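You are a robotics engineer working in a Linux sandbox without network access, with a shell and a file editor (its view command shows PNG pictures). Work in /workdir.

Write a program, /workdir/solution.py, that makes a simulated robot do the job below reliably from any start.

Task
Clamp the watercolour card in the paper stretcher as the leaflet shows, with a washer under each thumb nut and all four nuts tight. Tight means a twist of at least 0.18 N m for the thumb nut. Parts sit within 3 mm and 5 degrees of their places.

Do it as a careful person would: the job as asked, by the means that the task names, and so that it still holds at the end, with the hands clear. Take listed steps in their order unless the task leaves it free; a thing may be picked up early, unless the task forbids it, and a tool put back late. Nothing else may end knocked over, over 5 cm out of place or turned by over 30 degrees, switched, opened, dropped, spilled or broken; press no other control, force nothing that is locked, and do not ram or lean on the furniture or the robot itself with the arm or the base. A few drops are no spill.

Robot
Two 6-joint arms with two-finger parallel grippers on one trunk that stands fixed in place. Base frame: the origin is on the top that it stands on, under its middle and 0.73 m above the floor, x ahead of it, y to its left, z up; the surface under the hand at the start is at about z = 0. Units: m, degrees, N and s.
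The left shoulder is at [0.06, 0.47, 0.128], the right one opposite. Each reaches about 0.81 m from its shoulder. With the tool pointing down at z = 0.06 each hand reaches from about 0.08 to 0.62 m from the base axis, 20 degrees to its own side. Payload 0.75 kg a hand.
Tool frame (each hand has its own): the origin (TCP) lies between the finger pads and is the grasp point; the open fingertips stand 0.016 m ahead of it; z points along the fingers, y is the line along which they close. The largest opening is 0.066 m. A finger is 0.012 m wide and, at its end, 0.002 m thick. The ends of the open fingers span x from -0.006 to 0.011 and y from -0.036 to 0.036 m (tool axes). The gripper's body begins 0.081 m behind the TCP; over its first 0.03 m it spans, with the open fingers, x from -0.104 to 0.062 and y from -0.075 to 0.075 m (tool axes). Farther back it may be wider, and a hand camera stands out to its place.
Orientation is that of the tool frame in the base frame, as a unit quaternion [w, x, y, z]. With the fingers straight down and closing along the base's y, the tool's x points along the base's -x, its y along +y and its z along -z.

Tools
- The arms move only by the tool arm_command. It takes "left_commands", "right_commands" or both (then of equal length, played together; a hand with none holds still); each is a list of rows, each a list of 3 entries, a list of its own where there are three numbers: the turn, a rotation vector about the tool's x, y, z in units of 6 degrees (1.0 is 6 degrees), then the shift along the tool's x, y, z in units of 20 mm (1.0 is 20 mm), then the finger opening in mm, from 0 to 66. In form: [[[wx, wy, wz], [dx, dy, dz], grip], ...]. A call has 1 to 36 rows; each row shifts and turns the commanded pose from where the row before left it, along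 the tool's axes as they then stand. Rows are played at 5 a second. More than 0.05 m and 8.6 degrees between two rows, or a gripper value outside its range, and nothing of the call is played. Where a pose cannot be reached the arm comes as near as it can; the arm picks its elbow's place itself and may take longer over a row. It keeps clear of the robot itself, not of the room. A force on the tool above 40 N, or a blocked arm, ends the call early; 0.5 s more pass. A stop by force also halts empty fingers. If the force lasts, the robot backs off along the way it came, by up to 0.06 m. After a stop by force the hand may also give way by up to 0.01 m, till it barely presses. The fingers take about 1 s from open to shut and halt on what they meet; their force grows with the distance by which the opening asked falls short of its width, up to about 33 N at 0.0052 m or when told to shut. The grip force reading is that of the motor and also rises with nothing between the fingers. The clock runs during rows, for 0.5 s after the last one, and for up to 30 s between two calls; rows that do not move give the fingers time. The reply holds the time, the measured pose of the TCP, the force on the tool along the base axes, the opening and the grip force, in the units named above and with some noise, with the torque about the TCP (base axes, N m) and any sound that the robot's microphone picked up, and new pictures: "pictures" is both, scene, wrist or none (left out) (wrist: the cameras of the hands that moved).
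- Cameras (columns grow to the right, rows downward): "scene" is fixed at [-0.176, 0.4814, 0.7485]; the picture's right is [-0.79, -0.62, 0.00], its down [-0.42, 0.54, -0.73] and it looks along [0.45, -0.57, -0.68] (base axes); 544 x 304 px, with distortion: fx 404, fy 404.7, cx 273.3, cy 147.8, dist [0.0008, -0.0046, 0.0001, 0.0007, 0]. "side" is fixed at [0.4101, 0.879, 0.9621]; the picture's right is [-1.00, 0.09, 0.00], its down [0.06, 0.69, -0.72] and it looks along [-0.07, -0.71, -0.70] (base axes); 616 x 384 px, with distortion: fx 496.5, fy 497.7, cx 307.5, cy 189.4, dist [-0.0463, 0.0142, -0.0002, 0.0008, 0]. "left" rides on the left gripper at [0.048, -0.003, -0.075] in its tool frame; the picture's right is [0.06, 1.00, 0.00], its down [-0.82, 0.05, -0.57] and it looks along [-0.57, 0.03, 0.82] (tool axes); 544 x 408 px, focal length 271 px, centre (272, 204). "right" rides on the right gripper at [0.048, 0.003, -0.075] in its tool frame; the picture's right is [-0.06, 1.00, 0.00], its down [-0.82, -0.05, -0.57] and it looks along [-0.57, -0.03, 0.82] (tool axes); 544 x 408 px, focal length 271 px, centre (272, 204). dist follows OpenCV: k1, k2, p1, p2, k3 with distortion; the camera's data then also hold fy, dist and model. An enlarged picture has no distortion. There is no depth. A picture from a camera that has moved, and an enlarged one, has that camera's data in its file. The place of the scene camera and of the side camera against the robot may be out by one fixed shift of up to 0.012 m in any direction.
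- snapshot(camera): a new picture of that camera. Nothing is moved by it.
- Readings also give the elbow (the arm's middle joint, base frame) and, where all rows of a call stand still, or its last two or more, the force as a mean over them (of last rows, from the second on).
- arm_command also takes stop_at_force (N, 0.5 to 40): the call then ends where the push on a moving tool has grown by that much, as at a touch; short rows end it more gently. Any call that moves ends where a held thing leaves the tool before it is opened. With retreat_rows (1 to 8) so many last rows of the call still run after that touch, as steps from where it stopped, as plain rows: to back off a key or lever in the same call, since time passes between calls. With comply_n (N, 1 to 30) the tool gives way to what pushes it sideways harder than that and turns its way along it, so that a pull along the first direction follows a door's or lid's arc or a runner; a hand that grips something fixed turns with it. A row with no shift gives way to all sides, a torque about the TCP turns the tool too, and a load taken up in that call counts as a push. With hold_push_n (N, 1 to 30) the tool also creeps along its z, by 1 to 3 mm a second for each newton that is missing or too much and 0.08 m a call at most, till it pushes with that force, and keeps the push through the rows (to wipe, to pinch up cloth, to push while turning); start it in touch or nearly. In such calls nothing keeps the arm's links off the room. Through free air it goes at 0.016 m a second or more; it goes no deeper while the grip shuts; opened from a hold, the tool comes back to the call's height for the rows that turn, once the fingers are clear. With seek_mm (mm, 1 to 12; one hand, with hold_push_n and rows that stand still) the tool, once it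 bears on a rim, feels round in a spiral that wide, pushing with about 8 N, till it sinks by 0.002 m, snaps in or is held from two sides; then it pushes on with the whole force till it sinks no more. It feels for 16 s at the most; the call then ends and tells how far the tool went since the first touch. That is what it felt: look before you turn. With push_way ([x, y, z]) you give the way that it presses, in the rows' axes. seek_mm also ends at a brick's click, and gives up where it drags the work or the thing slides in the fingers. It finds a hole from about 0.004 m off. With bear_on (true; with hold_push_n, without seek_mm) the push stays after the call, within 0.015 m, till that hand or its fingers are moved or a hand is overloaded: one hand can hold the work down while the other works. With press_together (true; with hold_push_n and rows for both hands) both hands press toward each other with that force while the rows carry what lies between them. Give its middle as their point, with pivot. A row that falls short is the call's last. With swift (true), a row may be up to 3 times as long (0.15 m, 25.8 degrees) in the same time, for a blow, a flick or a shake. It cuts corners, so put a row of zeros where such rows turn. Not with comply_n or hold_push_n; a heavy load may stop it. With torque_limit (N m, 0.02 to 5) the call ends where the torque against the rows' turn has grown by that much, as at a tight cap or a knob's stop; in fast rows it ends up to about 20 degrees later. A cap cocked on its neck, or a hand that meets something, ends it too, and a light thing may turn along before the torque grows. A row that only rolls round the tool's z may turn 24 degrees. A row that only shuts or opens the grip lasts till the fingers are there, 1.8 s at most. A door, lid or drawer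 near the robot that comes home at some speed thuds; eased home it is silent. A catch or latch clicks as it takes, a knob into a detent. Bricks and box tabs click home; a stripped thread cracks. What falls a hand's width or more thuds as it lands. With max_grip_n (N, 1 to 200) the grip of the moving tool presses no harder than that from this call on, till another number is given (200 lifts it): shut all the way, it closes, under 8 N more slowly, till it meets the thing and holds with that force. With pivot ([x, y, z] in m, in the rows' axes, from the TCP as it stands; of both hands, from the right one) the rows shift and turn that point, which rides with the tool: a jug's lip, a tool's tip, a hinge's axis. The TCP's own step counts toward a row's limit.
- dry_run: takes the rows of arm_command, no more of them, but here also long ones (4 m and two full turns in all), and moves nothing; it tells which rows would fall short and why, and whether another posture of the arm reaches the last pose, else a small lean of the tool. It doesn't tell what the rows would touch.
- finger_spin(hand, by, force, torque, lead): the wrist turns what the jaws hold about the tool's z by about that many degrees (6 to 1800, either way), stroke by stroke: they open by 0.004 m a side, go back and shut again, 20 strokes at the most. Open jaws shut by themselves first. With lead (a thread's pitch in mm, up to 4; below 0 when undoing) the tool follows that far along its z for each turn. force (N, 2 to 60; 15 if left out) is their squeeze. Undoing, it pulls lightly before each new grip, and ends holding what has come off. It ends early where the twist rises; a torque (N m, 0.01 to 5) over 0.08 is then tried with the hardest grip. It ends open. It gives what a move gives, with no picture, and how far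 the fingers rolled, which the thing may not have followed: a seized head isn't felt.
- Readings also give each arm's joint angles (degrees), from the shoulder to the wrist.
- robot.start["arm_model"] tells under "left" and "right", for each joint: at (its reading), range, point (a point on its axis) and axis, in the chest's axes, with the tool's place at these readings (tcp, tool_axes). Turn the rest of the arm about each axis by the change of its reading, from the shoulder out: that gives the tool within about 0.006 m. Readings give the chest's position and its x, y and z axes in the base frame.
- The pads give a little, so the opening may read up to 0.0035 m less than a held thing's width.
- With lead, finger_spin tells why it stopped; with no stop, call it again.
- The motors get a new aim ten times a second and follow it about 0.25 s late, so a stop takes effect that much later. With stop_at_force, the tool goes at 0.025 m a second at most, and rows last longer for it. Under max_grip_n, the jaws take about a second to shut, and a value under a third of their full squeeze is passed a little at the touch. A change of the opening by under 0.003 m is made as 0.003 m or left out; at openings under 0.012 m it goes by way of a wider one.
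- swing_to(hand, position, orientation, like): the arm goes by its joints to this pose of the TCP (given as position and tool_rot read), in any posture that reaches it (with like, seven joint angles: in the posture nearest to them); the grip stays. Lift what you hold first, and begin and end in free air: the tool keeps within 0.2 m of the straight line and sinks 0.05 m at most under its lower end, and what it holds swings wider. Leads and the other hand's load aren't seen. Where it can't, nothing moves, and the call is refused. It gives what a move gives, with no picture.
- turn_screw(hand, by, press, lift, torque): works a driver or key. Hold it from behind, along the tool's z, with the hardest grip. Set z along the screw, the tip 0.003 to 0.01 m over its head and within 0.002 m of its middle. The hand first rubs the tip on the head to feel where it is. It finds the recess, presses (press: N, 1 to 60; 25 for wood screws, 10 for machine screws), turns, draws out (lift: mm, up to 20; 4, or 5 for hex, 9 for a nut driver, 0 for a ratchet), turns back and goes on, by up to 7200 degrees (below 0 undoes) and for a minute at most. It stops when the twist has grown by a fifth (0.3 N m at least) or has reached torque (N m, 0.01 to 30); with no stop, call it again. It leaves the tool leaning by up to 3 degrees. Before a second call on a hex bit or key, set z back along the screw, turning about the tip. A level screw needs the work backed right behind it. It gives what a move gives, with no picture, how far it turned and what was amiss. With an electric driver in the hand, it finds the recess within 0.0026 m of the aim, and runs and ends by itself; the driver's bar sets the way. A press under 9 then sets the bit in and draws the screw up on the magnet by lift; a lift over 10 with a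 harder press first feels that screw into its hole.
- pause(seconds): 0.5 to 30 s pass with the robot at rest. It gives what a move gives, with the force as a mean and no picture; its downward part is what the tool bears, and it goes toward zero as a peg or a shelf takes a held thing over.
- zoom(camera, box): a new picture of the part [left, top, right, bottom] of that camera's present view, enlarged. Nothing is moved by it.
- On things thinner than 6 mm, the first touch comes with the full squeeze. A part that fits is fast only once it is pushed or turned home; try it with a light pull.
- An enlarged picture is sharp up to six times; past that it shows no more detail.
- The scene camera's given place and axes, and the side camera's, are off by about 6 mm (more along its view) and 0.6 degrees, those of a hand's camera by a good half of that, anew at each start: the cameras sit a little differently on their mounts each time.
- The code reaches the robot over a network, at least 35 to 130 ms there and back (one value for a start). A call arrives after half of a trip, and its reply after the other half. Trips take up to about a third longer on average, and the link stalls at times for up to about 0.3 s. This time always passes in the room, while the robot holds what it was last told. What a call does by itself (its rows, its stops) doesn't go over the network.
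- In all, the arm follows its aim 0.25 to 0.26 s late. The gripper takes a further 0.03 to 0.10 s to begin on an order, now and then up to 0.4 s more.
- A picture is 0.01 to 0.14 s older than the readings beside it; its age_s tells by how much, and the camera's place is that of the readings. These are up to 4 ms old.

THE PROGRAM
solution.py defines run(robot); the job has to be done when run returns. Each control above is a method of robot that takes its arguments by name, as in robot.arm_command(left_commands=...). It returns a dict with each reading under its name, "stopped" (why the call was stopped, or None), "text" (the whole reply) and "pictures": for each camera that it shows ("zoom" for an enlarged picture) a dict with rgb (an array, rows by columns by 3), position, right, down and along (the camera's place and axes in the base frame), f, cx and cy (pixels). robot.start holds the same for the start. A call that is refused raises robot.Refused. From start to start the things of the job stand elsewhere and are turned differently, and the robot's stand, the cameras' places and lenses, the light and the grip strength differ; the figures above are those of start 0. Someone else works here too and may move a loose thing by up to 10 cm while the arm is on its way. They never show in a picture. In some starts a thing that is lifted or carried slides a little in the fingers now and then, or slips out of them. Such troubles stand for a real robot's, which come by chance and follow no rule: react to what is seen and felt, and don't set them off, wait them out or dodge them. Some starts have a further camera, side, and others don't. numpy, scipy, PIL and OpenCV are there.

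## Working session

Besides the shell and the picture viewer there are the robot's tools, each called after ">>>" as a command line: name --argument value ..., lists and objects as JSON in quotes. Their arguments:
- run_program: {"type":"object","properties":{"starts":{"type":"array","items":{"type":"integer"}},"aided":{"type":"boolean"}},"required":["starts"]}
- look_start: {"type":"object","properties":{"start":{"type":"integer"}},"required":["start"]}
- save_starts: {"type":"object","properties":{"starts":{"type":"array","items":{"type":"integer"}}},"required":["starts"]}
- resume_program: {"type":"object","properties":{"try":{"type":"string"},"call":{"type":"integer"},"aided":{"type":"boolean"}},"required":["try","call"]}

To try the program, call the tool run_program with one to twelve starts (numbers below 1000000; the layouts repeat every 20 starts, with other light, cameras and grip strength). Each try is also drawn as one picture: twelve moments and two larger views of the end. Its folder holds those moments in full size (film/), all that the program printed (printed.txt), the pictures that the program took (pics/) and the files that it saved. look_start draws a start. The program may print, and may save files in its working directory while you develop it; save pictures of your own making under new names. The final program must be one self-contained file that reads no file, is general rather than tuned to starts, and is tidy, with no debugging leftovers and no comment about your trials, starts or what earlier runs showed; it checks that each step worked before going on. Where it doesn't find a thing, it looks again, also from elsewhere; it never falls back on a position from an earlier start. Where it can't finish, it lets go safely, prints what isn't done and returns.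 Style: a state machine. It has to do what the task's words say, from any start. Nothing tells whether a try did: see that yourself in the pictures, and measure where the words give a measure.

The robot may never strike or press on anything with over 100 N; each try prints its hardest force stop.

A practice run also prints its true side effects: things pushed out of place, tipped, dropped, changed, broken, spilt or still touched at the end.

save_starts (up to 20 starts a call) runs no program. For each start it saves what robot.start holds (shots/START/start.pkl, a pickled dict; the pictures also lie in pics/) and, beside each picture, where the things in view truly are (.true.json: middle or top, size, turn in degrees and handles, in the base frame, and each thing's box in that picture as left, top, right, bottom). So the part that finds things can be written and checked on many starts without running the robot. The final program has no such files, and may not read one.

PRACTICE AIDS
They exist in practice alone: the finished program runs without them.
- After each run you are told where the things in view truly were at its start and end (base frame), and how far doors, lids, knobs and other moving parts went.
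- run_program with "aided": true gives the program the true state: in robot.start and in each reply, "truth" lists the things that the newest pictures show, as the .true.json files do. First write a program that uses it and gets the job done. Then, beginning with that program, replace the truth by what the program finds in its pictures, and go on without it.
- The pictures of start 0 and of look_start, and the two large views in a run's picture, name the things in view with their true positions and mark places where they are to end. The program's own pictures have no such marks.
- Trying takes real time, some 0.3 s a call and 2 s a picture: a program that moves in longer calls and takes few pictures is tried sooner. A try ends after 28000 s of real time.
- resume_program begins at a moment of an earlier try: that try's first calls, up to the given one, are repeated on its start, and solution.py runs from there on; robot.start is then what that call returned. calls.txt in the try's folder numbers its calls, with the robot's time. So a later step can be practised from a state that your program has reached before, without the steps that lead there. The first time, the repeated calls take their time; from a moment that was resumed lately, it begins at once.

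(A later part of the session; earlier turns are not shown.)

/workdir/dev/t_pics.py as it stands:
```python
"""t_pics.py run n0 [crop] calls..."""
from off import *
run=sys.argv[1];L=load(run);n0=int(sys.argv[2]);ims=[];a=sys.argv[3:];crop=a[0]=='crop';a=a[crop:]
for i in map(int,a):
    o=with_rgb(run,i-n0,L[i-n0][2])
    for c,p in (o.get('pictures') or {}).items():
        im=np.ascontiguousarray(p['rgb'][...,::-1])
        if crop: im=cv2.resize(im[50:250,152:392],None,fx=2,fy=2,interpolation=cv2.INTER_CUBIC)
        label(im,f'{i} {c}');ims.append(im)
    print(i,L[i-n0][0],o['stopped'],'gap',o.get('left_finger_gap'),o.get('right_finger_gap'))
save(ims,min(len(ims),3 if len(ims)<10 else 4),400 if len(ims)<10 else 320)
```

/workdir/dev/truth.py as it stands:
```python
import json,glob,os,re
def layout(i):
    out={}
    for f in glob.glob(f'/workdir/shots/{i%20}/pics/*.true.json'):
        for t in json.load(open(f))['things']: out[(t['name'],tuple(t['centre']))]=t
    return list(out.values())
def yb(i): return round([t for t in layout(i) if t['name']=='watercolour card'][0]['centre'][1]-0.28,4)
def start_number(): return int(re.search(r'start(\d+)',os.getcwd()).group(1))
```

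```bash
cd /workdir
head -c 60000 runs/020_start8/out.txt > /tmp/o8; mv /tmp/o8 runs/020_start8/out.txt
for k in 0 3 8; do echo "=== $k"; grep -n -B3 "TROUBLE" runs/020_start$k/out.txt | cut -c1-175 | grep -v "^--" | head -48; done
```

```text
=== 0
137-[121 t=342 r=245 c=42] VERIFY 
138-   base 0.92 0.61 89 [ 0.   -0.    0.09 -0.23 -0.01 -0.01]
139-   seated? 0.93 0.78 2 [11.07  0.98 -0.11  0.49  0.22  4.18]     TRUE err [-0.6 -0.8  0.2] dyaw 0.0 tilt 11/12 [0.36, -0.17, 0.048] #123
140:TROUBLE the short bar is not all the way down
176-[145 t=403 r=286 c=45] VERIFY 
177-   base 0.98 0.76 70 [-0.    0.    0.04  0.91  0.56 -0.05]
178-   seated? 0.42 0.06 2 [ 0.39 -0.16  0.39 -0.7   2.23  5.01]     TRUE err [-0.8  3.8  5. ] dyaw 0.5 tilt 0/0 [0.36, -0.172, 0.044] #148
179:TROUBLE the short bar is not at its place
185-   move right cost 3 seat 1 pitch 0 [ 3.   0.  10.5] [ 365.4  -173.9    44.02]
186-[150 t=426 r=297 c=46] TAKE 
187-   check short bar 0.00 0.00 [0. 0. 0. 0. 0. 0.]     TRUE err [-0.4 -0.2  0.3] dyaw 0.1 tilt 0/0 [0.36, -0.172, 0.044] #151
188:TROUBLE the short bar has been moved
224-[182 t=487 r=343 c=49] VERIFY 
225-   base 0.92 0.78 85 [ 0.   -0.   -0.12 -0.57 -0.44 -0.02]
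226-   seated? 0.33 0.18 2 [-0.8   0.35  0.15  0.11  0.12  0.74]     TRUE err [-1.8  1.2  0.7] dyaw 0.1 tilt 1/0 [0.361, -0.172, 0.044] #185
227:TROUBLE the short bar is not at its place
254-[206 t=532 r=375 c=52] VERIFY 
255-   base 0.92 0.87 87 [ 0.   -0.    0.02 -0.15  0.   -0.02]
256-   seated? 0.32 0.19 2 [-4.79  0.33  0.03  0.77 -0.87  0.69]     TRUE err [-1.3  0.2  0.7] dyaw -0.0 tilt 5/0 [0.361, -0.172, 0.044] #208
257:TROUBLE the short bar is not at its place
263-   move right cost 8 seat 1 pitch 0 [-12.31   0.    10.5 ] [ 364.49 -174.34   43.98]
264-[210 t=550 r=384 c=54] TAKE 
265-   check short bar 0.00 0.00 [0. 0. 0. 0. 0. 0.]     TRUE err [-0.5 -0.2  1.2] dyaw -0.3 tilt 0/0 [0.361, -0.172, 0.044] #211
266:TROUBLE the short bar has been moved
293-[231 t=587 r=410 c=56] VERIFY 
294-   base 0.95 0.83 132 [-0.   -0.    0.12  0.41  0.57 -0.01]
295-   seated? 0.38 0.17 2 [ 4.79  0.04  0.04  0.98 -1.82  2.09]     TRUE err [-0.4 -0.2  2.1] dyaw 0.1 tilt 5/0 [0.361, -0.172, 0.044] #233
296:TROUBLE the short bar is not at its place
302-   move right cost 7 seat 1 pitch 0 [ 3.   0.  10.5] [ 365.13 -173.77   43.98]
303-[235 t=604 r=418 c=58] TAKE 
304-   check short bar 0.00 0.00 [0. 0. 0. 0. 0. 0.]     TRUE err [-0.7  0.1  0.8] dyaw -0.4 tilt 0/0 [0.361, -0.172, 0.044] #236
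305:TROUBLE the short bar has been moved
332-[257 t=653 r=449 c=60] VERIFY 
333-   base 0.98 0.98 42 [ 0.    0.   -0.08 -0.31 -0.69 -0.01]
334-   seated? 0.65 0.13 2 [ 4.04  0.83  0.09 -1.67  2.29 10.01]     TRUE err [-3.6  1.3 -6. ] dyaw 0.1 tilt 4/0 [0.361, -0.17, 0.06] #259
335:TROUBLE the short bar is not all the way down
341-   move right cost 26 seat 1 pitch 0 [ 3.  0. 17.] [ 364.65 -174.46   43.97]
342-[261 t=671 r=458 c=62] TAKE 
343-   check short bar 0.00 0.00 [0. 0. 0. 0. 0. 0.]     TRUE err [-0.6  0.7 -1.7] dyaw -0.0 tilt 5/0 [0.361, -0.172, 0.044] #262
344:TROUBLE the short bar has been moved
371-[280 t=708 r=483 c=64] VERIFY 
372-   base 0.93 0.61 88 [ 0.    0.    0.01 -0.06  0.08 -0.01]
373-   seated? 0.35 0.24 2 [-4.46 -0.38 -0.25  0.33 -1.    0.97]     TRUE err [-1.6  0.1  0.9] dyaw -0.2 tilt 4/0 [0.361, -0.172, 0.044] #282
374:TROUBLE the short bar is not at its place
380-   move right cost 17 seat 1 pitch 0 [33.61  0.   14.  ] [ 364.6  -174.38   43.95]
381-[285 t=730 r=494 c=66] TAKE 
382-   check short bar 0.00 0.00 [0. 0. 0. 0. 0. 0.]     TRUE err [-0.4  0.7  0.1] dyaw 0.0 tilt 0/0 [0.361, -0.172, 0.044] #286
383:TROUBLE the short bar has been moved
=== 3
151-[154 t=397 r=278 c=36] VERIFY 
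152-   base 0.91 0.71 121 [ 0.   -0.    0.36 -0.37 -0.11  0.02]
153-   seated? 0.94 0.84 2 [-0.66 -2.81 -0.2   0.26  0.72  4.42]     TRUE err [-0.4 -0.4 -0.5] dyaw -0.0 tilt 3/3 [0.361, -0.17, 0.049] #156
154:TROUBLE the short bar is not all the way down
202-   lower -6 [ 0.2  -0.49 -0.15  1.09  0.53  2.11] [ 1.1 -0.5  4.5]     TRUE err [ 2.5 -0.5  0.2] dyaw 0.0 tilt 1/3 [0.359, -0.17, 0.065] #205
203-   grip short bar 0.99 1.00 0.99 [-0.32 -2.11 -0.12  2.89 -0.    0.32] gap 25.2
204-   depth 0.4
205:TROUBLE the short bar does not go onto its stud
211-   move right cost 4 seat 1 pitch 0 [ 3.   0.  10.5] [ 365.   -179.32   44.11]
212-[210 t=533 r=371 c=42] TAKE 
213-   check short bar 0.00 0.00 [0. 0. 0. 0. 0. 0.]     TRUE err [-0.  -0.1 -0.1] dyaw -0.1 tilt 3/3 [0.36, -0.172, 0.049] #211
214:TROUBLE the short bar has been moved
262-   lower -6 [ 0.31 -0.44 -0.05  0.31  0.52  6.27] [-0.2  0.4 14.5]     TRUE err [ 2.7 -0.5  0.4] dyaw 0.1 tilt 1/1 [0.358, -0.17, 0.069] #263
263-   grip short bar 0.98 1.00 0.98 [-0.44  0.25 -0.31  3.17 -0.1   0.89] gap 25.2
264-   depth 0.1
265:TROUBLE the short bar does not go onto its stud
313-   lower -6 [ 0.18 -0.1  -0.17  1.26  0.26  2.04] [0.6 0.5 4.2]     TRUE err [ 1.6 -0.8 -0.8] dyaw -0.0 tilt 0/2 [0.36, -0.17, 0.066] #312
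314-   grip short bar 0.99 1.00 0.99 [-0.5  -2.01 -0.08  1.87  0.03 -0.43] gap 25.2
315-   depth 0.3
316:TROUBLE the short bar does not go onto its stud
322-   move right cost 7 seat 1 pitch 0 [ 3.   0.  10.5] [ 365.   -179.32   44.11]
323-[317 t=749 r=528 c=52] TAKE 
324-   check short bar 0.00 0.00 [0. 0. 0. 0. 0. 0.]     TRUE err [-0.5  0.4 -0.2] dyaw -0.1 tilt 3/3 [0.36, -0.172, 0.049] #318
325:TROUBLE the short bar has been moved
373-   lower -6 [ 0.04 -0.24  0.08  1.1   0.03  2.75] [ 0.6 -0.8  3.7]     TRUE err [ 2.5 -1.1  0.9] dyaw 0.2 tilt 0/2 [0.359, -0.17, 0.065] #369
374-   grip short bar 0.98 0.99 0.97 [-0.51 -2.06 -0.28  2.75  0.04  0.51] gap 25.2
375-   depth 0.3
376:TROUBLE the short bar does not go onto its stud
382-   move right cost 11 seat 1 pitch 0 [33.61  0.   10.5 ] [ 365.   -179.32   44.11]
383-[374 t=870 r=614 c=59] TAKE 
384-   check short bar 0.00 0.00 [0. 0. 0. 0. 0. 0.]     TRUE err [-0.3  0.2 -0.5] dyaw -0.0 tilt 3/3 [0.361, -0.172, 0.049] #375
385:TROUBLE the short bar has been moved
433-   lower -6 [ 0.22 -0.37 -0.12  0.75  0.02  1.98] [-0.5  0.6  4.3]     TRUE err [ 1.1 -1.  -0.9] dyaw 0.0 tilt 0/3 [0.36, -0.17, 0.066] #424
434-   grip short bar 0.98 0.99 0.97 [-0.83 -1.93  0.09  1.9   0.11 -0.25] gap 25.2
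435-   depth 0.4
436:TROUBLE the short bar does not go onto its stud
442-   move right cost 9 seat 1 pitch 0 [ 3.   0.  10.5] [ 365.   -179.32   44.11]
443-[430 t=1004 r=700 c=65] TAKE 
444-   check short bar 0.00 0.00 [0. 0. 0. 0. 0. 0.]     TRUE err [-1.1  0.2 -0.2] dyaw -0.0 tilt 3/3 [0.361, -0.172, 0.049] #431
445:TROUBLE the short bar has been moved
493-   lower -6 [ 0.23 -0.47 -0.08  0.48  0.33  1.65] [-1.   1.1  5.2]     TRUE err [ 0.9 -0.7 -1.3] dyaw 0.1 tilt 1/2 [0.36, -0.17, 0.066] #482
494-   grip short bar 0.99 1.00 1.00 [-0.56 -1.73 -0.05  1.69  0.05 -0.58] gap 25.2
495-   depth 0.5
496:TROUBLE the short bar does not go onto its stud
502-   move right cost 10 seat 1 pitch 20 [ 3.    0.   11.97] [ 365.   -179.32   44.11]
503-[488 t=1112 r=772 c=71] TAKE 
504-   check short bar 0.00 0.00 [0. 0. 0. 0. 0. 0.]     TRUE err [-1.9  0.9 -1.2] dyaw -0.9 tilt 5/3 [0.361, -0.172, 0.049] #489
505:TROUBLE the short bar has been moved
=== 8
144-[146 t=390 r=267 c=37] VERIFY 
145-   base 0.93 0.74 84 [-0.    0.    0.09  1.12  0.41  0.02]
146-   seated? 0.95 0.89 2 [-0.8   0.01 -0.11  0.44  0.54  8.06]     TRUE err [1.4 0.3 0.2] dyaw -0.1 tilt 1/0 [0.36, -0.17, 0.052] #148
147:TROUBLE the short bar is not all the way down
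195-   lower -6 [ 0.31 -0.1  -0.13  0.73  0.41  3.59] [-0.6 -0.6  7.5]     TRUE err [1.7 0.3 1.8] dyaw -0.1 tilt 0/2 [0.36, -0.17, 0.065] #195
196-   grip short bar 0.98 0.98 0.93 [-0.56 -1.83 -0.1   1.34 -0.01  1.55] gap 25.2
197-   depth 1.2
198:TROUBLE the short bar does not go onto its stud
201-[197 t=506 r=348 c=42] INSPECT short bar [ 354. -177.   52.]
202-   inspect short bar [ 354.71 -177.48   46.59] tilt 148 0.83 [0.8  0.84]
203-[200 t=518 r=354 c=43] PLAN 
204:TROUBLE neither hand can get at the short bar
252-   lower -6 [ 0.31 -0.25 -0.08  0.84  0.27  3.11] [-2.9 -1.7  4.1]     TRUE err [0.8 0.1 1.3] dyaw -0.0 tilt 0/2 [0.361, -0.17, 0.065] #238
253-   grip short bar 0.98 0.99 0.97 [-0.01 -2.15  0.01  0.95  0.16  1.12] gap 25.2
254-   depth 0.6
255:TROUBLE the short bar does not go onto its stud
303-   lower -6 [ 0.35 -0.36  0.03  0.54  0.44  3.44] [ 0.  -1.1  6.9]     TRUE err [0.5 0.3 1.5] dyaw 0.1 tilt 0/2 [0.361, -0.17, 0.065] #284
304-   grip short bar 0.99 1.00 0.99 [ 0.25 -2.1   0.11  0.49  0.16  1.5 ] gap 25.2
305-   depth 0.6
306:TROUBLE the short bar does not go onto its stud
312-   move right cost 9 seat 1 pitch 10 [ 3.   0.  11.3] [ 353.95 -177.66   44.16]
313-[289 t=716 r=492 c=54] TAKE 
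314-   check short bar 0.00 0.00 [0. 0. 0. 0. 0. 0.]     TRUE err [0.9 0.6 1.3] dyaw -0.4 tilt 3/7 [0.361, -0.171, 0.048] #290
315:TROUBLE the short bar has been moved
363-   lower -6 [ 0.24 -0.28  0.07  0.41  0.28  2.28] [-0.8 -0.1  4.7]     TRUE err [1.4 0.1 0.5] dyaw 0.1 tilt 0/2 [0.36, -0.17, 0.065] #338
364-   grip short bar 0.99 1.00 0.99 [ 0.   -2.02  0.04  1.33 -0.02  0.52] gap 25.2
365-   depth 0.8
366:TROUBLE the short bar does not go onto its stud
372-   move right cost 8 seat 1 pitch 0 [18.31  0.   10.5 ] [ 353.95 -177.66   44.16]
373-[343 t=834 r=573 c=60] TAKE 
374-   check short bar 0.00 0.00 [0. 0. 0. 0. 0. 0.]     TRUE err [0.4 0.2 1.1] dyaw -0.1 tilt 3/7 [0.361, -0.171, 0.048] #344
375:TROUBLE the short bar has been moved
423-   lower -6 [ 0.14 -0.36  0.18  1.08  0.25  2.16] [-1.5 -0.5  7. ]     TRUE err [2.1 0.1 0.5] dyaw 0.2 tilt 0/3 [0.36, -0.17, 0.065] #382
424-   grip short bar 0.99 1.00 1.00 [ 0.23 -2.35  0.2   1.94  0.14  0.87] gap 25.2
425-   depth 0.6
426:TROUBLE the short bar does not go onto its stud
432-   move right cost 15 seat 1 pitch 10 [ 3.   0.  11.3] [ 353.95 -177.66   44.16]
433-[387 t=938 r=639 c=66] TAKE 
434-   check short bar 0.72 0.00 [ 0.   -0.02  0.07  0.12 -0.48  0.04]     TRUE err [ 1.  -0.1  0.7] dyaw -0.1 tilt 6/6 [0.361, -0.171, 0.048] #388
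435:TROUBLE the short bar has been moved
483-   lower -6 [ 0.49 -0.28  0.03  0.52  0.2   2.14] [-0.9 -0.8  5.1]     TRUE err [1.5 0.1 0.4] dyaw 0.1 tilt 1/2 [0.36, -0.17, 0.065] #436
484-   grip short bar 0.99 1.00 1.00 [-0.08 -1.95  0.05  1.34  0.05  0.43] gap 25.2
485-   depth 0.9
486:TROUBLE the short bar does not go onto its stud
492-   move right cost 8 seat 1 pitch 10 [ 3.   0.  11.3] [ 353.95 -177.66   44.16]
493-[441 t=1057 r=718 c=72] TAKE 
494-   check short bar 0.82 0.00 [ 0.03 -0.   -0.14 -0.06 -2.03  0.04]     TRUE err [ 0.5 -1.8  1.2] dyaw -0.3 tilt 3/7 [0.361, -0.171, 0.048] #442
495:TROUBLE the short bar has been moved
```

```bash
cd /workdir/dev; python3 t_pics.py 020_start6 0 crop 183 204 245 286 196 217 257 298 307 359 390 428 >/dev/null
```

```text
(no output)
```

View /workdir/dev/m.png

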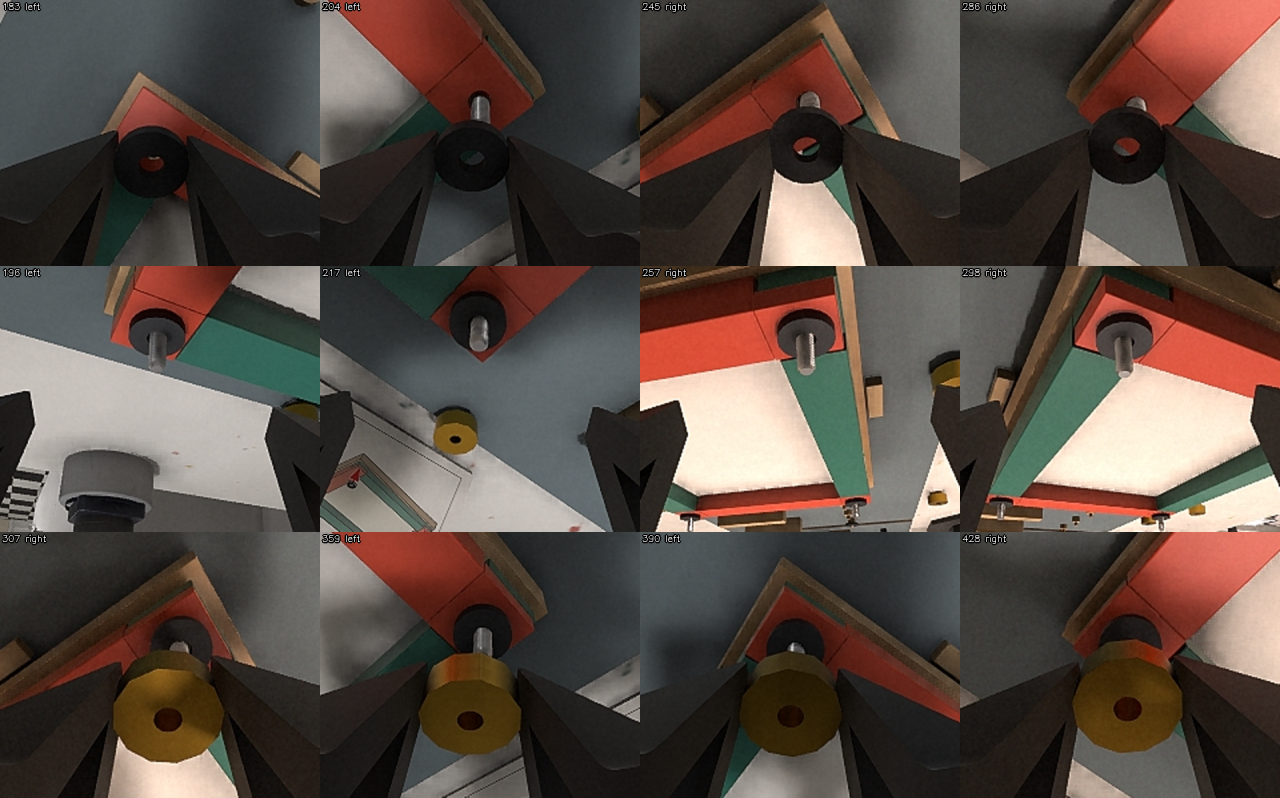

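```bash
cd /workdir; ls; ls dev dev/src; wc -l dev/src/*
```

```text
__pycache__
dev
pics
runs
shots
solution.py
start0
dev:
005_start0.pkl
005_start3.pkl
005_start6.pkl
S.py
__pycache__
build.py
dbg.py
ed.py
explib.py
m.png
m2.png
mont.py
off.py
old_40_kinematics.py
rd.py
src
t.py
t_acc.py
t_base.py
t_base2.py
t_cal.py
t_card.py
t_err.py
t_find.py
t_fing.py
t_fix.py
t_fric.py
t_lay.py
t_noise.py
t_nutdim.py
t_pics.py
t_plan.py
t_q.py
t_q2.py
t_q3.py
t_q4.py
t_recal.py
t_route.py
t_tr.py
truth.py
viz.py
x1.py
x2.py
x3.py
x4.py
x5.py
x6.py
x7.py
x8.py
x_cal.py
x_fric.py
xjob.py
xlib.py

dev/src:
00_head.py
10_geometry.py
20_shapes.py
30_vision.py
40_kinematics.py
50_arm.py
55_room.py
58_parts.py
60_finding.py
70_cell.py
72_eyes.py
75_plan.py
80_hands.py
82_card.py
85_nuts.py
90_job.py
    54 dev/src/00_head.py
    99 dev/src/10_geometry.py
   193 dev/src/20_shapes.py
   243 dev/src/30_vision.py
   129 dev/src/40_kinematics.py
   193 dev/src/50_arm.py
    39 dev/src/55_room.py
   111 dev/src/58_parts.py
   136 dev/src/60_finding.py
   171 dev/src/70_cell.py
   170 dev/src/72_eyes.py
   163 dev/src/75_plan.py
   104 dev/src/80_hands.py
   146 dev/src/82_card.py
    12 dev/src/85_nuts.py
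   155 dev/src/90_job.py
  2118 total
```

```bash
cd /workdir; cat dev/src/00_head.py dev/src/50_arm.py dev/src/90_job.py dev/xjob.py dev/build.py
```

```text
"""Clamp the watercolour card in the paper stretcher."""

from functools import lru_cache
from itertools import product

import cv2
import numpy as np
from scipy.spatial.transform import Rotation

# Sizes of the kit (m).
SKIN = 0.0003
BOARD_TOP = 0.012
BOARD_HALF = (0.16, 0.41)
BASE_HALF = (0.100, 0.130)
BASE_TOP = 0.036
BASE_THICK = 0.018
RECESS_HALF = (0.077, 0.108)
STUD_RADIUS = 0.003
STUD_HEIGHT = 0.033
LONG_SPAN = 0.226
SHORT_SPAN = 0.164
STUDS = np.array([[x * SHORT_SPAN / 2, y * LONG_SPAN / 2, 0.0] for x in (-1, 1) for y in (-1, 1)])
BAR_WIDTH = 0.026
BAR_THICK = 0.016
BAR_HOLE = 0.0035
BEVEL = 0.00012
LAP_PLAY = 0.0005
CARD_HALF = (0.074, 0.105)
CARD_THICK = 0.002
WASHER_RADIUS = 0.010
WASHER_HOLE = 0.0035
WASHER_THICK = 0.004
NUT_RADIUS = 0.01265
NUT_BOSS = 0.0076
NUT_HOLE = 0.0031
NUT_HEIGHT = 0.016
NUT_HEAD = 0.011
THREAD_PITCH = 0.001
THREAD_LENGTH = 0.006

# The robot.
GAMMA = 1.35
WAIST_INWARD = 75.5
WAIST_OUTWARD = 60.0
WIDE_OPEN = 0.066
TIP = 0.016
TIP_SEEN = 0.0172
TIP_WIDTH = 0.010
TIP_MIDDLE = 0.003
FINGER_ROOM = 0.012
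HOVER = 0.03
LENS = (0.048, 0.0, -0.075)


# ---------------------------------------------------------------- an arm

class Trouble(Exception):
    """A step did not go as planned."""


class Arm:
    """One arm with its fingers and its camera. All poses here are true ones, after calibration.

    The joints are soft and have friction, so each is commanded ahead of where it should stand:
    by its droop under gravity, and by half its dead band in the way it is going.
    """

    BAND = np.radians([0.27, 0.6, 0.42, 0.1, 0.17, 0.3])
    DROOP = np.radians([0, -2.4, -2.1, 0, 0, 0])
    STRIDE = np.radians([3.5, 3.5, 4, 6, 6, 7])

    def __init__(self, robot, name):
        self.robot, self.name = robot, name
        start = robot.start
        picture = start["pictures"][name]
        self.chain = Chain(start["arm_model"][name], start["chest position"])
        self.calibration = Calibration(self.chain, inverse(self.reading(start)) @ picture_pose(picture))
        self.gains = white_gains(picture["rgb"])
        self.opening = WIDE_OPEN
        self.command, self.anchored = None, False
        self.bias, self.way = np.zeros(6), np.zeros(6)
        self.sightings = []
        self.part = self.grip = self.width = None
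        self.note(start)
        self.frame = self.view()

    def reading(self, reply):
        w, x, y, z = reply[self.name + "_tool_rot"]
        return pose(reply[self.name + "_position"], Rotation.from_quat([x, y, z, w]).as_matrix())

    def note(self, reply):
        """Takes in a reply; the camera's pose is finer than the other readings."""
        self.reply = reply
        self.picture = (reply.get("pictures") or {}).get(self.name)
        read = self.reading(reply)
        if self.picture is not None:
            read = picture_pose(self.picture) @ inverse(self.calibration.lens)
        self.joints = self.chain.solve(read)
        self.gap = reply[self.name + "_finger_gap"]
        self.force = np.array(reply[self.name + "_force"], float)
        self.torque = np.array(reply[self.name + "_ft_torque"], float)

    @property
    def tool(self):
        return self.calibration.tool(self.joints)

    def solids(self):
        """The hand and the forearm as boxes, for the other arm to keep clear of."""
        fore = self.chain.frames(self.joints)[1]
        middle = apply(self.tool, -self.chain.hand * UP) - fore[:, 2] * self.chain.fore / 2
        return hand_solids(self.tool) + [solid(pose(middle, fore), (0, 0, self.chain.fore / 2 + 0.04), 0.05)]

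    def solve(self, tool, room=0.0):
        """The joints for a pose, or None where it is out of reach."""
        joints = self.calibration.joints(tool)
        return joints if self.chain.room(joints) >= room else None

    def strain(self, tools):
        """How awkward each of a stack of poses is; inf where it is out of reach."""
        errors = self.calibration.errors
        return self.chain.strain(self.chain.solve(inverse(self.calibration.mounting(errors)) @ tools) - errors[:6])

    def reach(self, tool):
        joints = self.solve(tool, -1.0)
        if joints is None:
            raise Trouble(f"the {self.name} arm cannot reach that far")
        return joints

    def effort(self, joints):
        """How far it is to these joints, in degrees of the slowest one."""
        return np.degrees(np.abs((joints - self.joints) * self.STRIDE[0] / self.STRIDE).max())

    def droop(self, joints):
        return self.DROOP * self.chain.levers(joints) + self.bias

    def anchor(self):
        """Gives the arm an absolute command where it stands, so that rows can count from it."""
        self.command, self.way = self.joints + self.droop(self.joints), np.zeros(6)
        self.anchored = True
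        aim = self.chain.forward(self.command)
        x, y, z, w = Rotation.from_matrix(aim[:3, :3]).as_quat().tolist()
        self.note(self.robot.swing_to(hand=self.name, position=aim[:3, 3].tolist(), orientation=[w, x, y, z],
                                      like=list(self.reply[self.name + "_joint angles"])))

    def row(self, start, end):
        step = inverse(start) @ end
        return [(np.degrees(rotvec(step[:3, :3])) / 6).tolist(), (step[:3, 3] / 0.02).tolist(), 1000 * self.opening]

    def play(self, commands, rest=1, look=False, **options):
        """Sends joint commands as rows. Returns why the arm stopped early, or None."""
        aims = [self.chain.forward(self.command)]
        for command in commands:
            aims += between(aims[-1], self.chain.forward(command), 0.045, 8.3)
        aims += aims[-1:] * rest
        rows = [self.row(*pair) for pair in zip(aims, aims[1:])]
        for first in range(0, len(rows), 36):
            pictures = {"pictures": "wrist"} if look and first + 36 >= len(rows) else {}
            self.note(self.robot.arm_command(**{self.name + "_commands": rows[first:first + 36]},
                                             **pictures, **options))
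            cause = self.reply["stopped"] or ("out of reach" if "out of reach" in self.reply["text"] else None)
            if cause:
                self.command, self.way = self.joints + self.droop(self.joints), np.zeros(6)
                self.anchored = False
                return cause
        self.command = commands[-1] if len(commands) else self.command
        return None

    def telling(self, change):
        """The part of a change of the joints that moves the tool; a nearly straight elbow hardly does."""
        here = self.chain.forward(self.joints)
        slopes = np.array([difference(self.chain.forward(self.joints + step), here) / 1e-6
                           for step in 1e-6 * np.eye(6)]) * (0.1, 0.1, 0.1, 1, 1, 1)
        normal = slopes @ slopes.T
        return np.linalg.solve(normal + 0.02 ** 2 * np.eye(6), normal @ change)

    def follow(self, path, free=True, **options):
        """Takes the joints along a path; in free air, the miss at its end corrects the droop."""
        commands, last = [], self.joints
        for joints in path:
            self.way = np.where(np.abs(joints - last) > np.radians(0.04), np.sign(joints - last), self.way)
            last = joints
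            commands.append(joints + self.droop(joints) + self.BAND * self.way)
        cause = self.play(commands, **options)
        if free and not cause:
            self.bias += 0.5 * self.telling(last - self.joints)
        return cause

    def steps(self, start, end):
        count = int(np.abs((end - start) / self.STRIDE).max()) + 1
        return [start + (end - start) * share for share in np.linspace(0, 1, count + 1)[1:]]

    def glide(self, *targets, stride=0.015, **options):
        """Moves the tool along straight lines."""
        tools = [tool for pair in zip((self.tool, *targets), targets) for tool in between(*pair, stride, 5)]
        cause = self.follow([self.reach(tool) for tool in tools], **options)
        if cause:
            raise Trouble(f"the {self.name} arm was stopped: {cause}")

    def miss(self, target, marks):
        """How far the worst of some points of the tool is from its place: sideways, and in height."""
        off = apply(target, marks) - apply(self.tool, marks)
        return np.hypot(off[:, 0], off[:, 1]).max(), np.abs(off[:, 2]).max()

    def settle(self, target, marks, sideways=0.0007, height=0.002, tries=6):
        """Nudges the tool until those points of it are in their places."""
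        goal = self.reach(target)
        for attempt in range(tries):
            if np.all(np.divide(self.miss(target, marks), (sideways, height)) < 1 + 0.12 * attempt):
                return
            self.follow([self.joints + self.telling(goal - self.joints)], look=True)

    def set_fingers(self, opening, **options):
        """Opens or shuts the fingers where the hand stands."""
        self.opening = opening
        return self.play([], rest=2, **options)

    def shot(self):
        """The newest picture with the joints and the opening that go with it."""
        if self.picture is None:
            self.play([], look=True)
        return self.picture, self.joints, self.gap

    def view(self, shot=None):
        """A picture with the camera's true pose and the fingers masked out."""
        picture, joints, gap = shot or self.shot()
        tool = self.calibration.tool(joints)
        view = View(picture, self.gains, tool @ self.calibration.eye())
        for side in (-1, 1):
            near, far, back, inner = finger_edges(gap - 0.002, side)
            near, outward = near + (0.001, 0, 0.0007), side * 0.3 * LEFT
            corners = [near, near + side * 0.002 * LEFT, near + 0.028 * back, near + 0.028 * back + outward,
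                       far + 0.075 * inner + outward, far + 0.075 * inner, far]
            cv2.fillPoly(view.blind, [view.project(apply(tool, corners)).astype(np.int32)], 1)
        return view

    def sees(self, tool, points):
        """Which points the camera would show past the open fingers with the tool in this pose."""
        local = apply(inverse(tool @ self.calibration.eye()), points)
        return self.frame.shows(self.frame.project(apply(self.frame.camera, local)), 8)

    def aimed(self, axes, point, row, distance):
        """The tool's pose with these axes whose camera has the point on a row of its picture."""
        eye = self.calibration.eye()
        ray = eye[:3, :3] @ unit([0, row, 1])
        return pose(point - axes @ (eye[:3, 3] + distance * ray), axes)


# ---------------------------------------------------------------- the job

class Job:
    """The state machine. Each state is a method that returns the next one; trouble leads to recover."""

    SETBACKS_PER_PART = 8
    SETBACKS = 30
    SURVEYS = 6

    def __init__(self, robot):
        self.robot = robot
        self.cell = Cell(robot)
        self.lookout = Lookout(self.cell)
        self.planner = Planner(self.cell)
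        self.hands = Handler(self.cell, self.lookout, self.planner)
        self.cards = CardHandler(self.cell, self.lookout)
        self.tightener = Tightener(self.cell, self.lookout)
        self.views = []
        self.part = self.move = self.trouble = None
        self.setbacks = self.surveys = 0

    def run(self, state):
        while state:
            say(enter(self, state))
            try:
                state = state()
            except (Trouble, self.robot.Refused) as trouble:
                say('TROUBLE', trouble)
                self.trouble, self.setbacks = trouble, self.setbacks + 1
                state = None if state == self.give_up else self.recover if self.setbacks < self.SETBACKS else self.give_up

    def locate(self):
        cell, pictures = self.cell, self.robot.start["pictures"]
        fixed = [View(pictures[name], white_gains(pictures[name]["rgb"])) for name in ("scene", "side") if name in pictures]
        cell.base = find_base(fixed + [arm.view() for arm in cell.arms])
        cell.fixed = surroundings(cell.base, [arm.chain.shoulder for arm in cell.arms])
        return self.calibrate

    def calibrate(self):
        for arm in self.cell.arms:
            shots = self.cell.calibrate(arm)
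            say('   calibrated', arm.name, shots is not None, max(arm.calibration.miss(s) for s in arm.sightings))
            self.views += [arm.view(shot) for shot in shots or ()]
        return self.survey

    def survey(self):
        self.surveys += 1
        self.lookout.survey(self.views)
        self.views = []
        return self.choose

    def choose(self):
        """Picks the next part in the leaflet's order."""
        for kind in KINDS:
            waiting = [part for part in self.cell.parts if part.kind is kind and not part.done]
            if waiting:
                self.part = min(waiting, key=lambda part: (part.seat is None, part.setbacks, abs(part.place[1, 3])))
                self.cell.restless = 8 * max(0, self.part.setbacks - 1)
                if self.part.setbacks > self.SETBACKS_PER_PART:
                    return self.give_up
                return self.inspect if self.part.seat is None else self.verify
            if self.lookout.missing(kind):
                self.trouble = f"a {kind.name} was not found"
                return self.survey if self.surveys < self.SURVEYS else self.give_up
        return self.finish

    def nearer_arm(self):
        return self.cell.left if self.part.place[1, 3] > 0 else self.cell.right

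    def inspect(self):
        self.lookout.inspect(self.nearer_arm(), self.part)
        return self.plan

    def plan(self):
        self.move = (self.cards if self.part.kind is CARD else self.planner).plan(self.part)
        if self.move is None:
            raise Trouble(f"neither hand can get at the {self.part.kind.name}")
        say('   move', self.move.arm.name, 'cost %.0f' % self.move.cost, 'seat', self.move.seat, 'pitch %.0f' % angle_between(self.move.grip.place[:3, 2], -UP), self.move.grip.place[:3, 3] * 1000, self.move.goal[:3, 3] * 1000)
        return self.take

    def take(self):
        (self.cards if self.part.kind is CARD else self.hands).take(self.part, self.move)
        return self.seat if self.move.seat is not None else self.hold_out if self.move.aloft else self.put_down

    def hold_out(self):
        self.hands.bring(self.move.arm, self.move.goal, 0.0)
        self.lookout.measure_grip(self.move.arm)
        return self.plan

    def put_down(self):
        self.hands.put_down(self.move.arm, self.move.goal)
        self.part.setbacks += 0.5
        return self.inspect

    def seat(self):
        if self.part.kind is CARD:
            self.cards.lay(self.move)
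        else:
            self.hands.thread_on(self.move.arm, self.move.seat)
        self.part.seat = self.move.seat
        return self.verify

    def verify(self):
        """Looks whether the part is home."""
        part, seat = self.part, self.part.seat
        part.seat = None
        miss = self.lookout.seat_miss(self.nearer_arm(), part, seat)
        if part.kind is CARD:
            part.seat = seat
            if np.abs(miss[:, :2]).max() > 0.0024 or np.linalg.norm(miss.mean(0)) > 0.002:
                return self.nudge
        elif np.abs(miss[:, 2].mean() - THREAD_LENGTH / 2 * (part.kind is NUT)) > 0.002 + THREAD_LENGTH / 2 * (part.kind is NUT):
            raise Trouble(f"the {part.kind.name} is not all the way down")
        part.seat = seat
        if part.kind is NUT and not part.tight:
            return self.tighten
        part.done = True
        return self.choose

    def nudge(self):
        self.part.setbacks += 1
        self.cards.nudge(self.part)
        return self.choose

    def tighten(self):
        self.tightener.tighten(self.part)
        return self.verify

    def recover(self):
        """Frees the hands and lifts them."""
        if self.part:
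            self.part.setbacks += 1
        for arm in self.cell.arms:
            if not arm.anchored:
                arm.anchor()
            if arm.part:
                self.hands.release(arm)
            elif arm.tool[2, 3] < 0.1:
                arm.set_fingers(max(arm.opening, arm.gap + FINGER_ROOM * (arm.opening == 0)))
                arm.glide(shifted(arm.tool, HOVER * way_out(arm.tool)), rest=0)
        return self.choose

    def give_up(self):
        print("Not finished:", self.trouble)
        return self.finish

    def finish(self):
        for arm in self.cell.arms:
            self.cell.park(arm)
        return None


def run(robot):
    job = Job(robot)
    job.run(job.locate)
import sys; sys.path.insert(0,'/workdir/dev')
from dbg import *
import truth,os,glob,traceback
NAME={'card':'watercolour card','long bar':'long clamp bar','short bar':'short clamp bar','washer':'washer','thumb nut':'thumb nut'}
G={}
def dump(job):
    cell=job.cell;n=cell.robot.n
    d=dict(base=cell.base,base0=G['base0'],fixed=cell.fixed,start=G['start'],n=n,surveys=job.surveys,
      parts=[(p.kind.name,{k:v for k,v in vars(p).items() if k!='kind'}) for p in cell.parts],
      arms={a.name:dict(errors=a.calibration.errors,cov=a.calibration.covariance,part=cell.parts.index(a.part) if a.part else None,
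         **{k:getattr(a,k) for k in('opening','command','anchored','bias','way','sightings','grip','width','joints')}) for a in cell.arms})
    d['start']=os.path.abspath('log.pkl') if G['path'] is None else G['path']
    pickle.dump(d,open(f'ck_{n:03d}_{cell.robot.t:.1f}.pkl','wb'))
def restore(robot):
    K=truth.start_number();path=sorted(glob.glob(f'/workdir/runs/*_start{K}/ck_*_{robot.start["time_s"]:.1f}.pkl'))[-1];say('resumed',path)
    d=pickle.load(open(path,'rb'));now=robot.start;G['path']=d['start'];G['base0']=d['base0']
    robot.start=G['start']=pickle.load(open(d['start'],'rb'))[2];job=Job(robot);cell=job.cell;robot.n=d['n']
    cell.base=d['base'];cell.fixed=d['fixed'];job.surveys=d['surveys']
    for n,v in d['parts']:
        p=Part([k for k in KINDS if k.name==n][0],v['place']);vars(p).update(v);cell.parts.append(p)
    for a in cell.arms:
        s=dict(d['arms'][a.name]);a.calibration.errors=s.pop('errors');a.calibration.covariance=s.pop('cov');i=s.pop('part')
        a.note(now);vars(a).update(s);a.part=None if i is None else cell.parts[i]
    return job
def true(arm,tag='',part=None,place=None):
    part=part or arm.part;place=arm.tool@arm.grip if place is None else place
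    W=G['base0']@inverse(pose([0.36,truth.yb(truth.start_number()),BASE_TOP]))
    T=[t for t in arm.reply.get('truth') or [] if t['name']==NAME[part.kind.name]]
    if not T: return f'   {tag} #{arm.robot.n}'
    q=apply(inverse(W),place[:3,3]);t=min(T,key=lambda t:np.linalg.norm(q-t['centre']))
    yaw='' if part.kind.radius else 'dyaw %.1f'%wrap(heading(W[:3,:3].T@place[:3,0])-t['yaw'],90)
    return f"   {tag} TRUE err {(1000*(q-t['centre'])).round(1)} {yaw} tilt {angle_between(place[:3,2],UP):.0f}/{t['tilt']} {t['centre']} #{arm.robot.n}"
def enter(job,state):
    if job.cell.base is not None and 'base0' not in G: G['base0']=job.cell.base
    if state==job.choose or state==job.tighten: dump(job)
    p=job.part
    return f"[{job.robot.n} t={job.robot.t:.0f} r={time.time()-G['t0']:.0f} c={time.process_time():.0f}] {state.__name__.upper()} "+(f"{p.kind.name} {(p.place[:3,3]*1000).round()}" if p and state.__name__ in('inspect',) else '')
def run(robot):
    robot=Log(robot);G['t0']=time.time();G['path']=None;G['start']=robot.start
    try:
        if robot.start['time_s']>0: job=restore(robot);job.run(job.choose)
        else: job=Job(robot);job.run(job.locate)
    except Exception: say(traceback.format_exc());raise
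"""build.py [extra.py ...] [--lib|--final]: dev/src/*.py (+ extras) -> dev/S.py and solution.py"""
import glob,sys
src=''.join(open(f).read() for f in sorted(glob.glob('/workdir/dev/src/*.py')))
src=src.rstrip('\n')+'\n'
open('/workdir/dev/S.py','w').write(src+'\ndef say(*a): pass\ndef true(*a,**k): return ""\ndef mm(d): return np.r_[np.degrees(d[:3]),1000*d[3:]]\n')
if '--final' in sys.argv:
    out=''.join(l for l in src.splitlines(True) if not l.strip().startswith('say('))
    compile(out,'solution.py','exec');open('/workdir/solution.py','w').write(out)
elif '--lib' not in sys.argv:
    open('/workdir/solution.py','w').write(src+''.join('\n\n'+open(f).read() for f in sys.argv[1:]))
```

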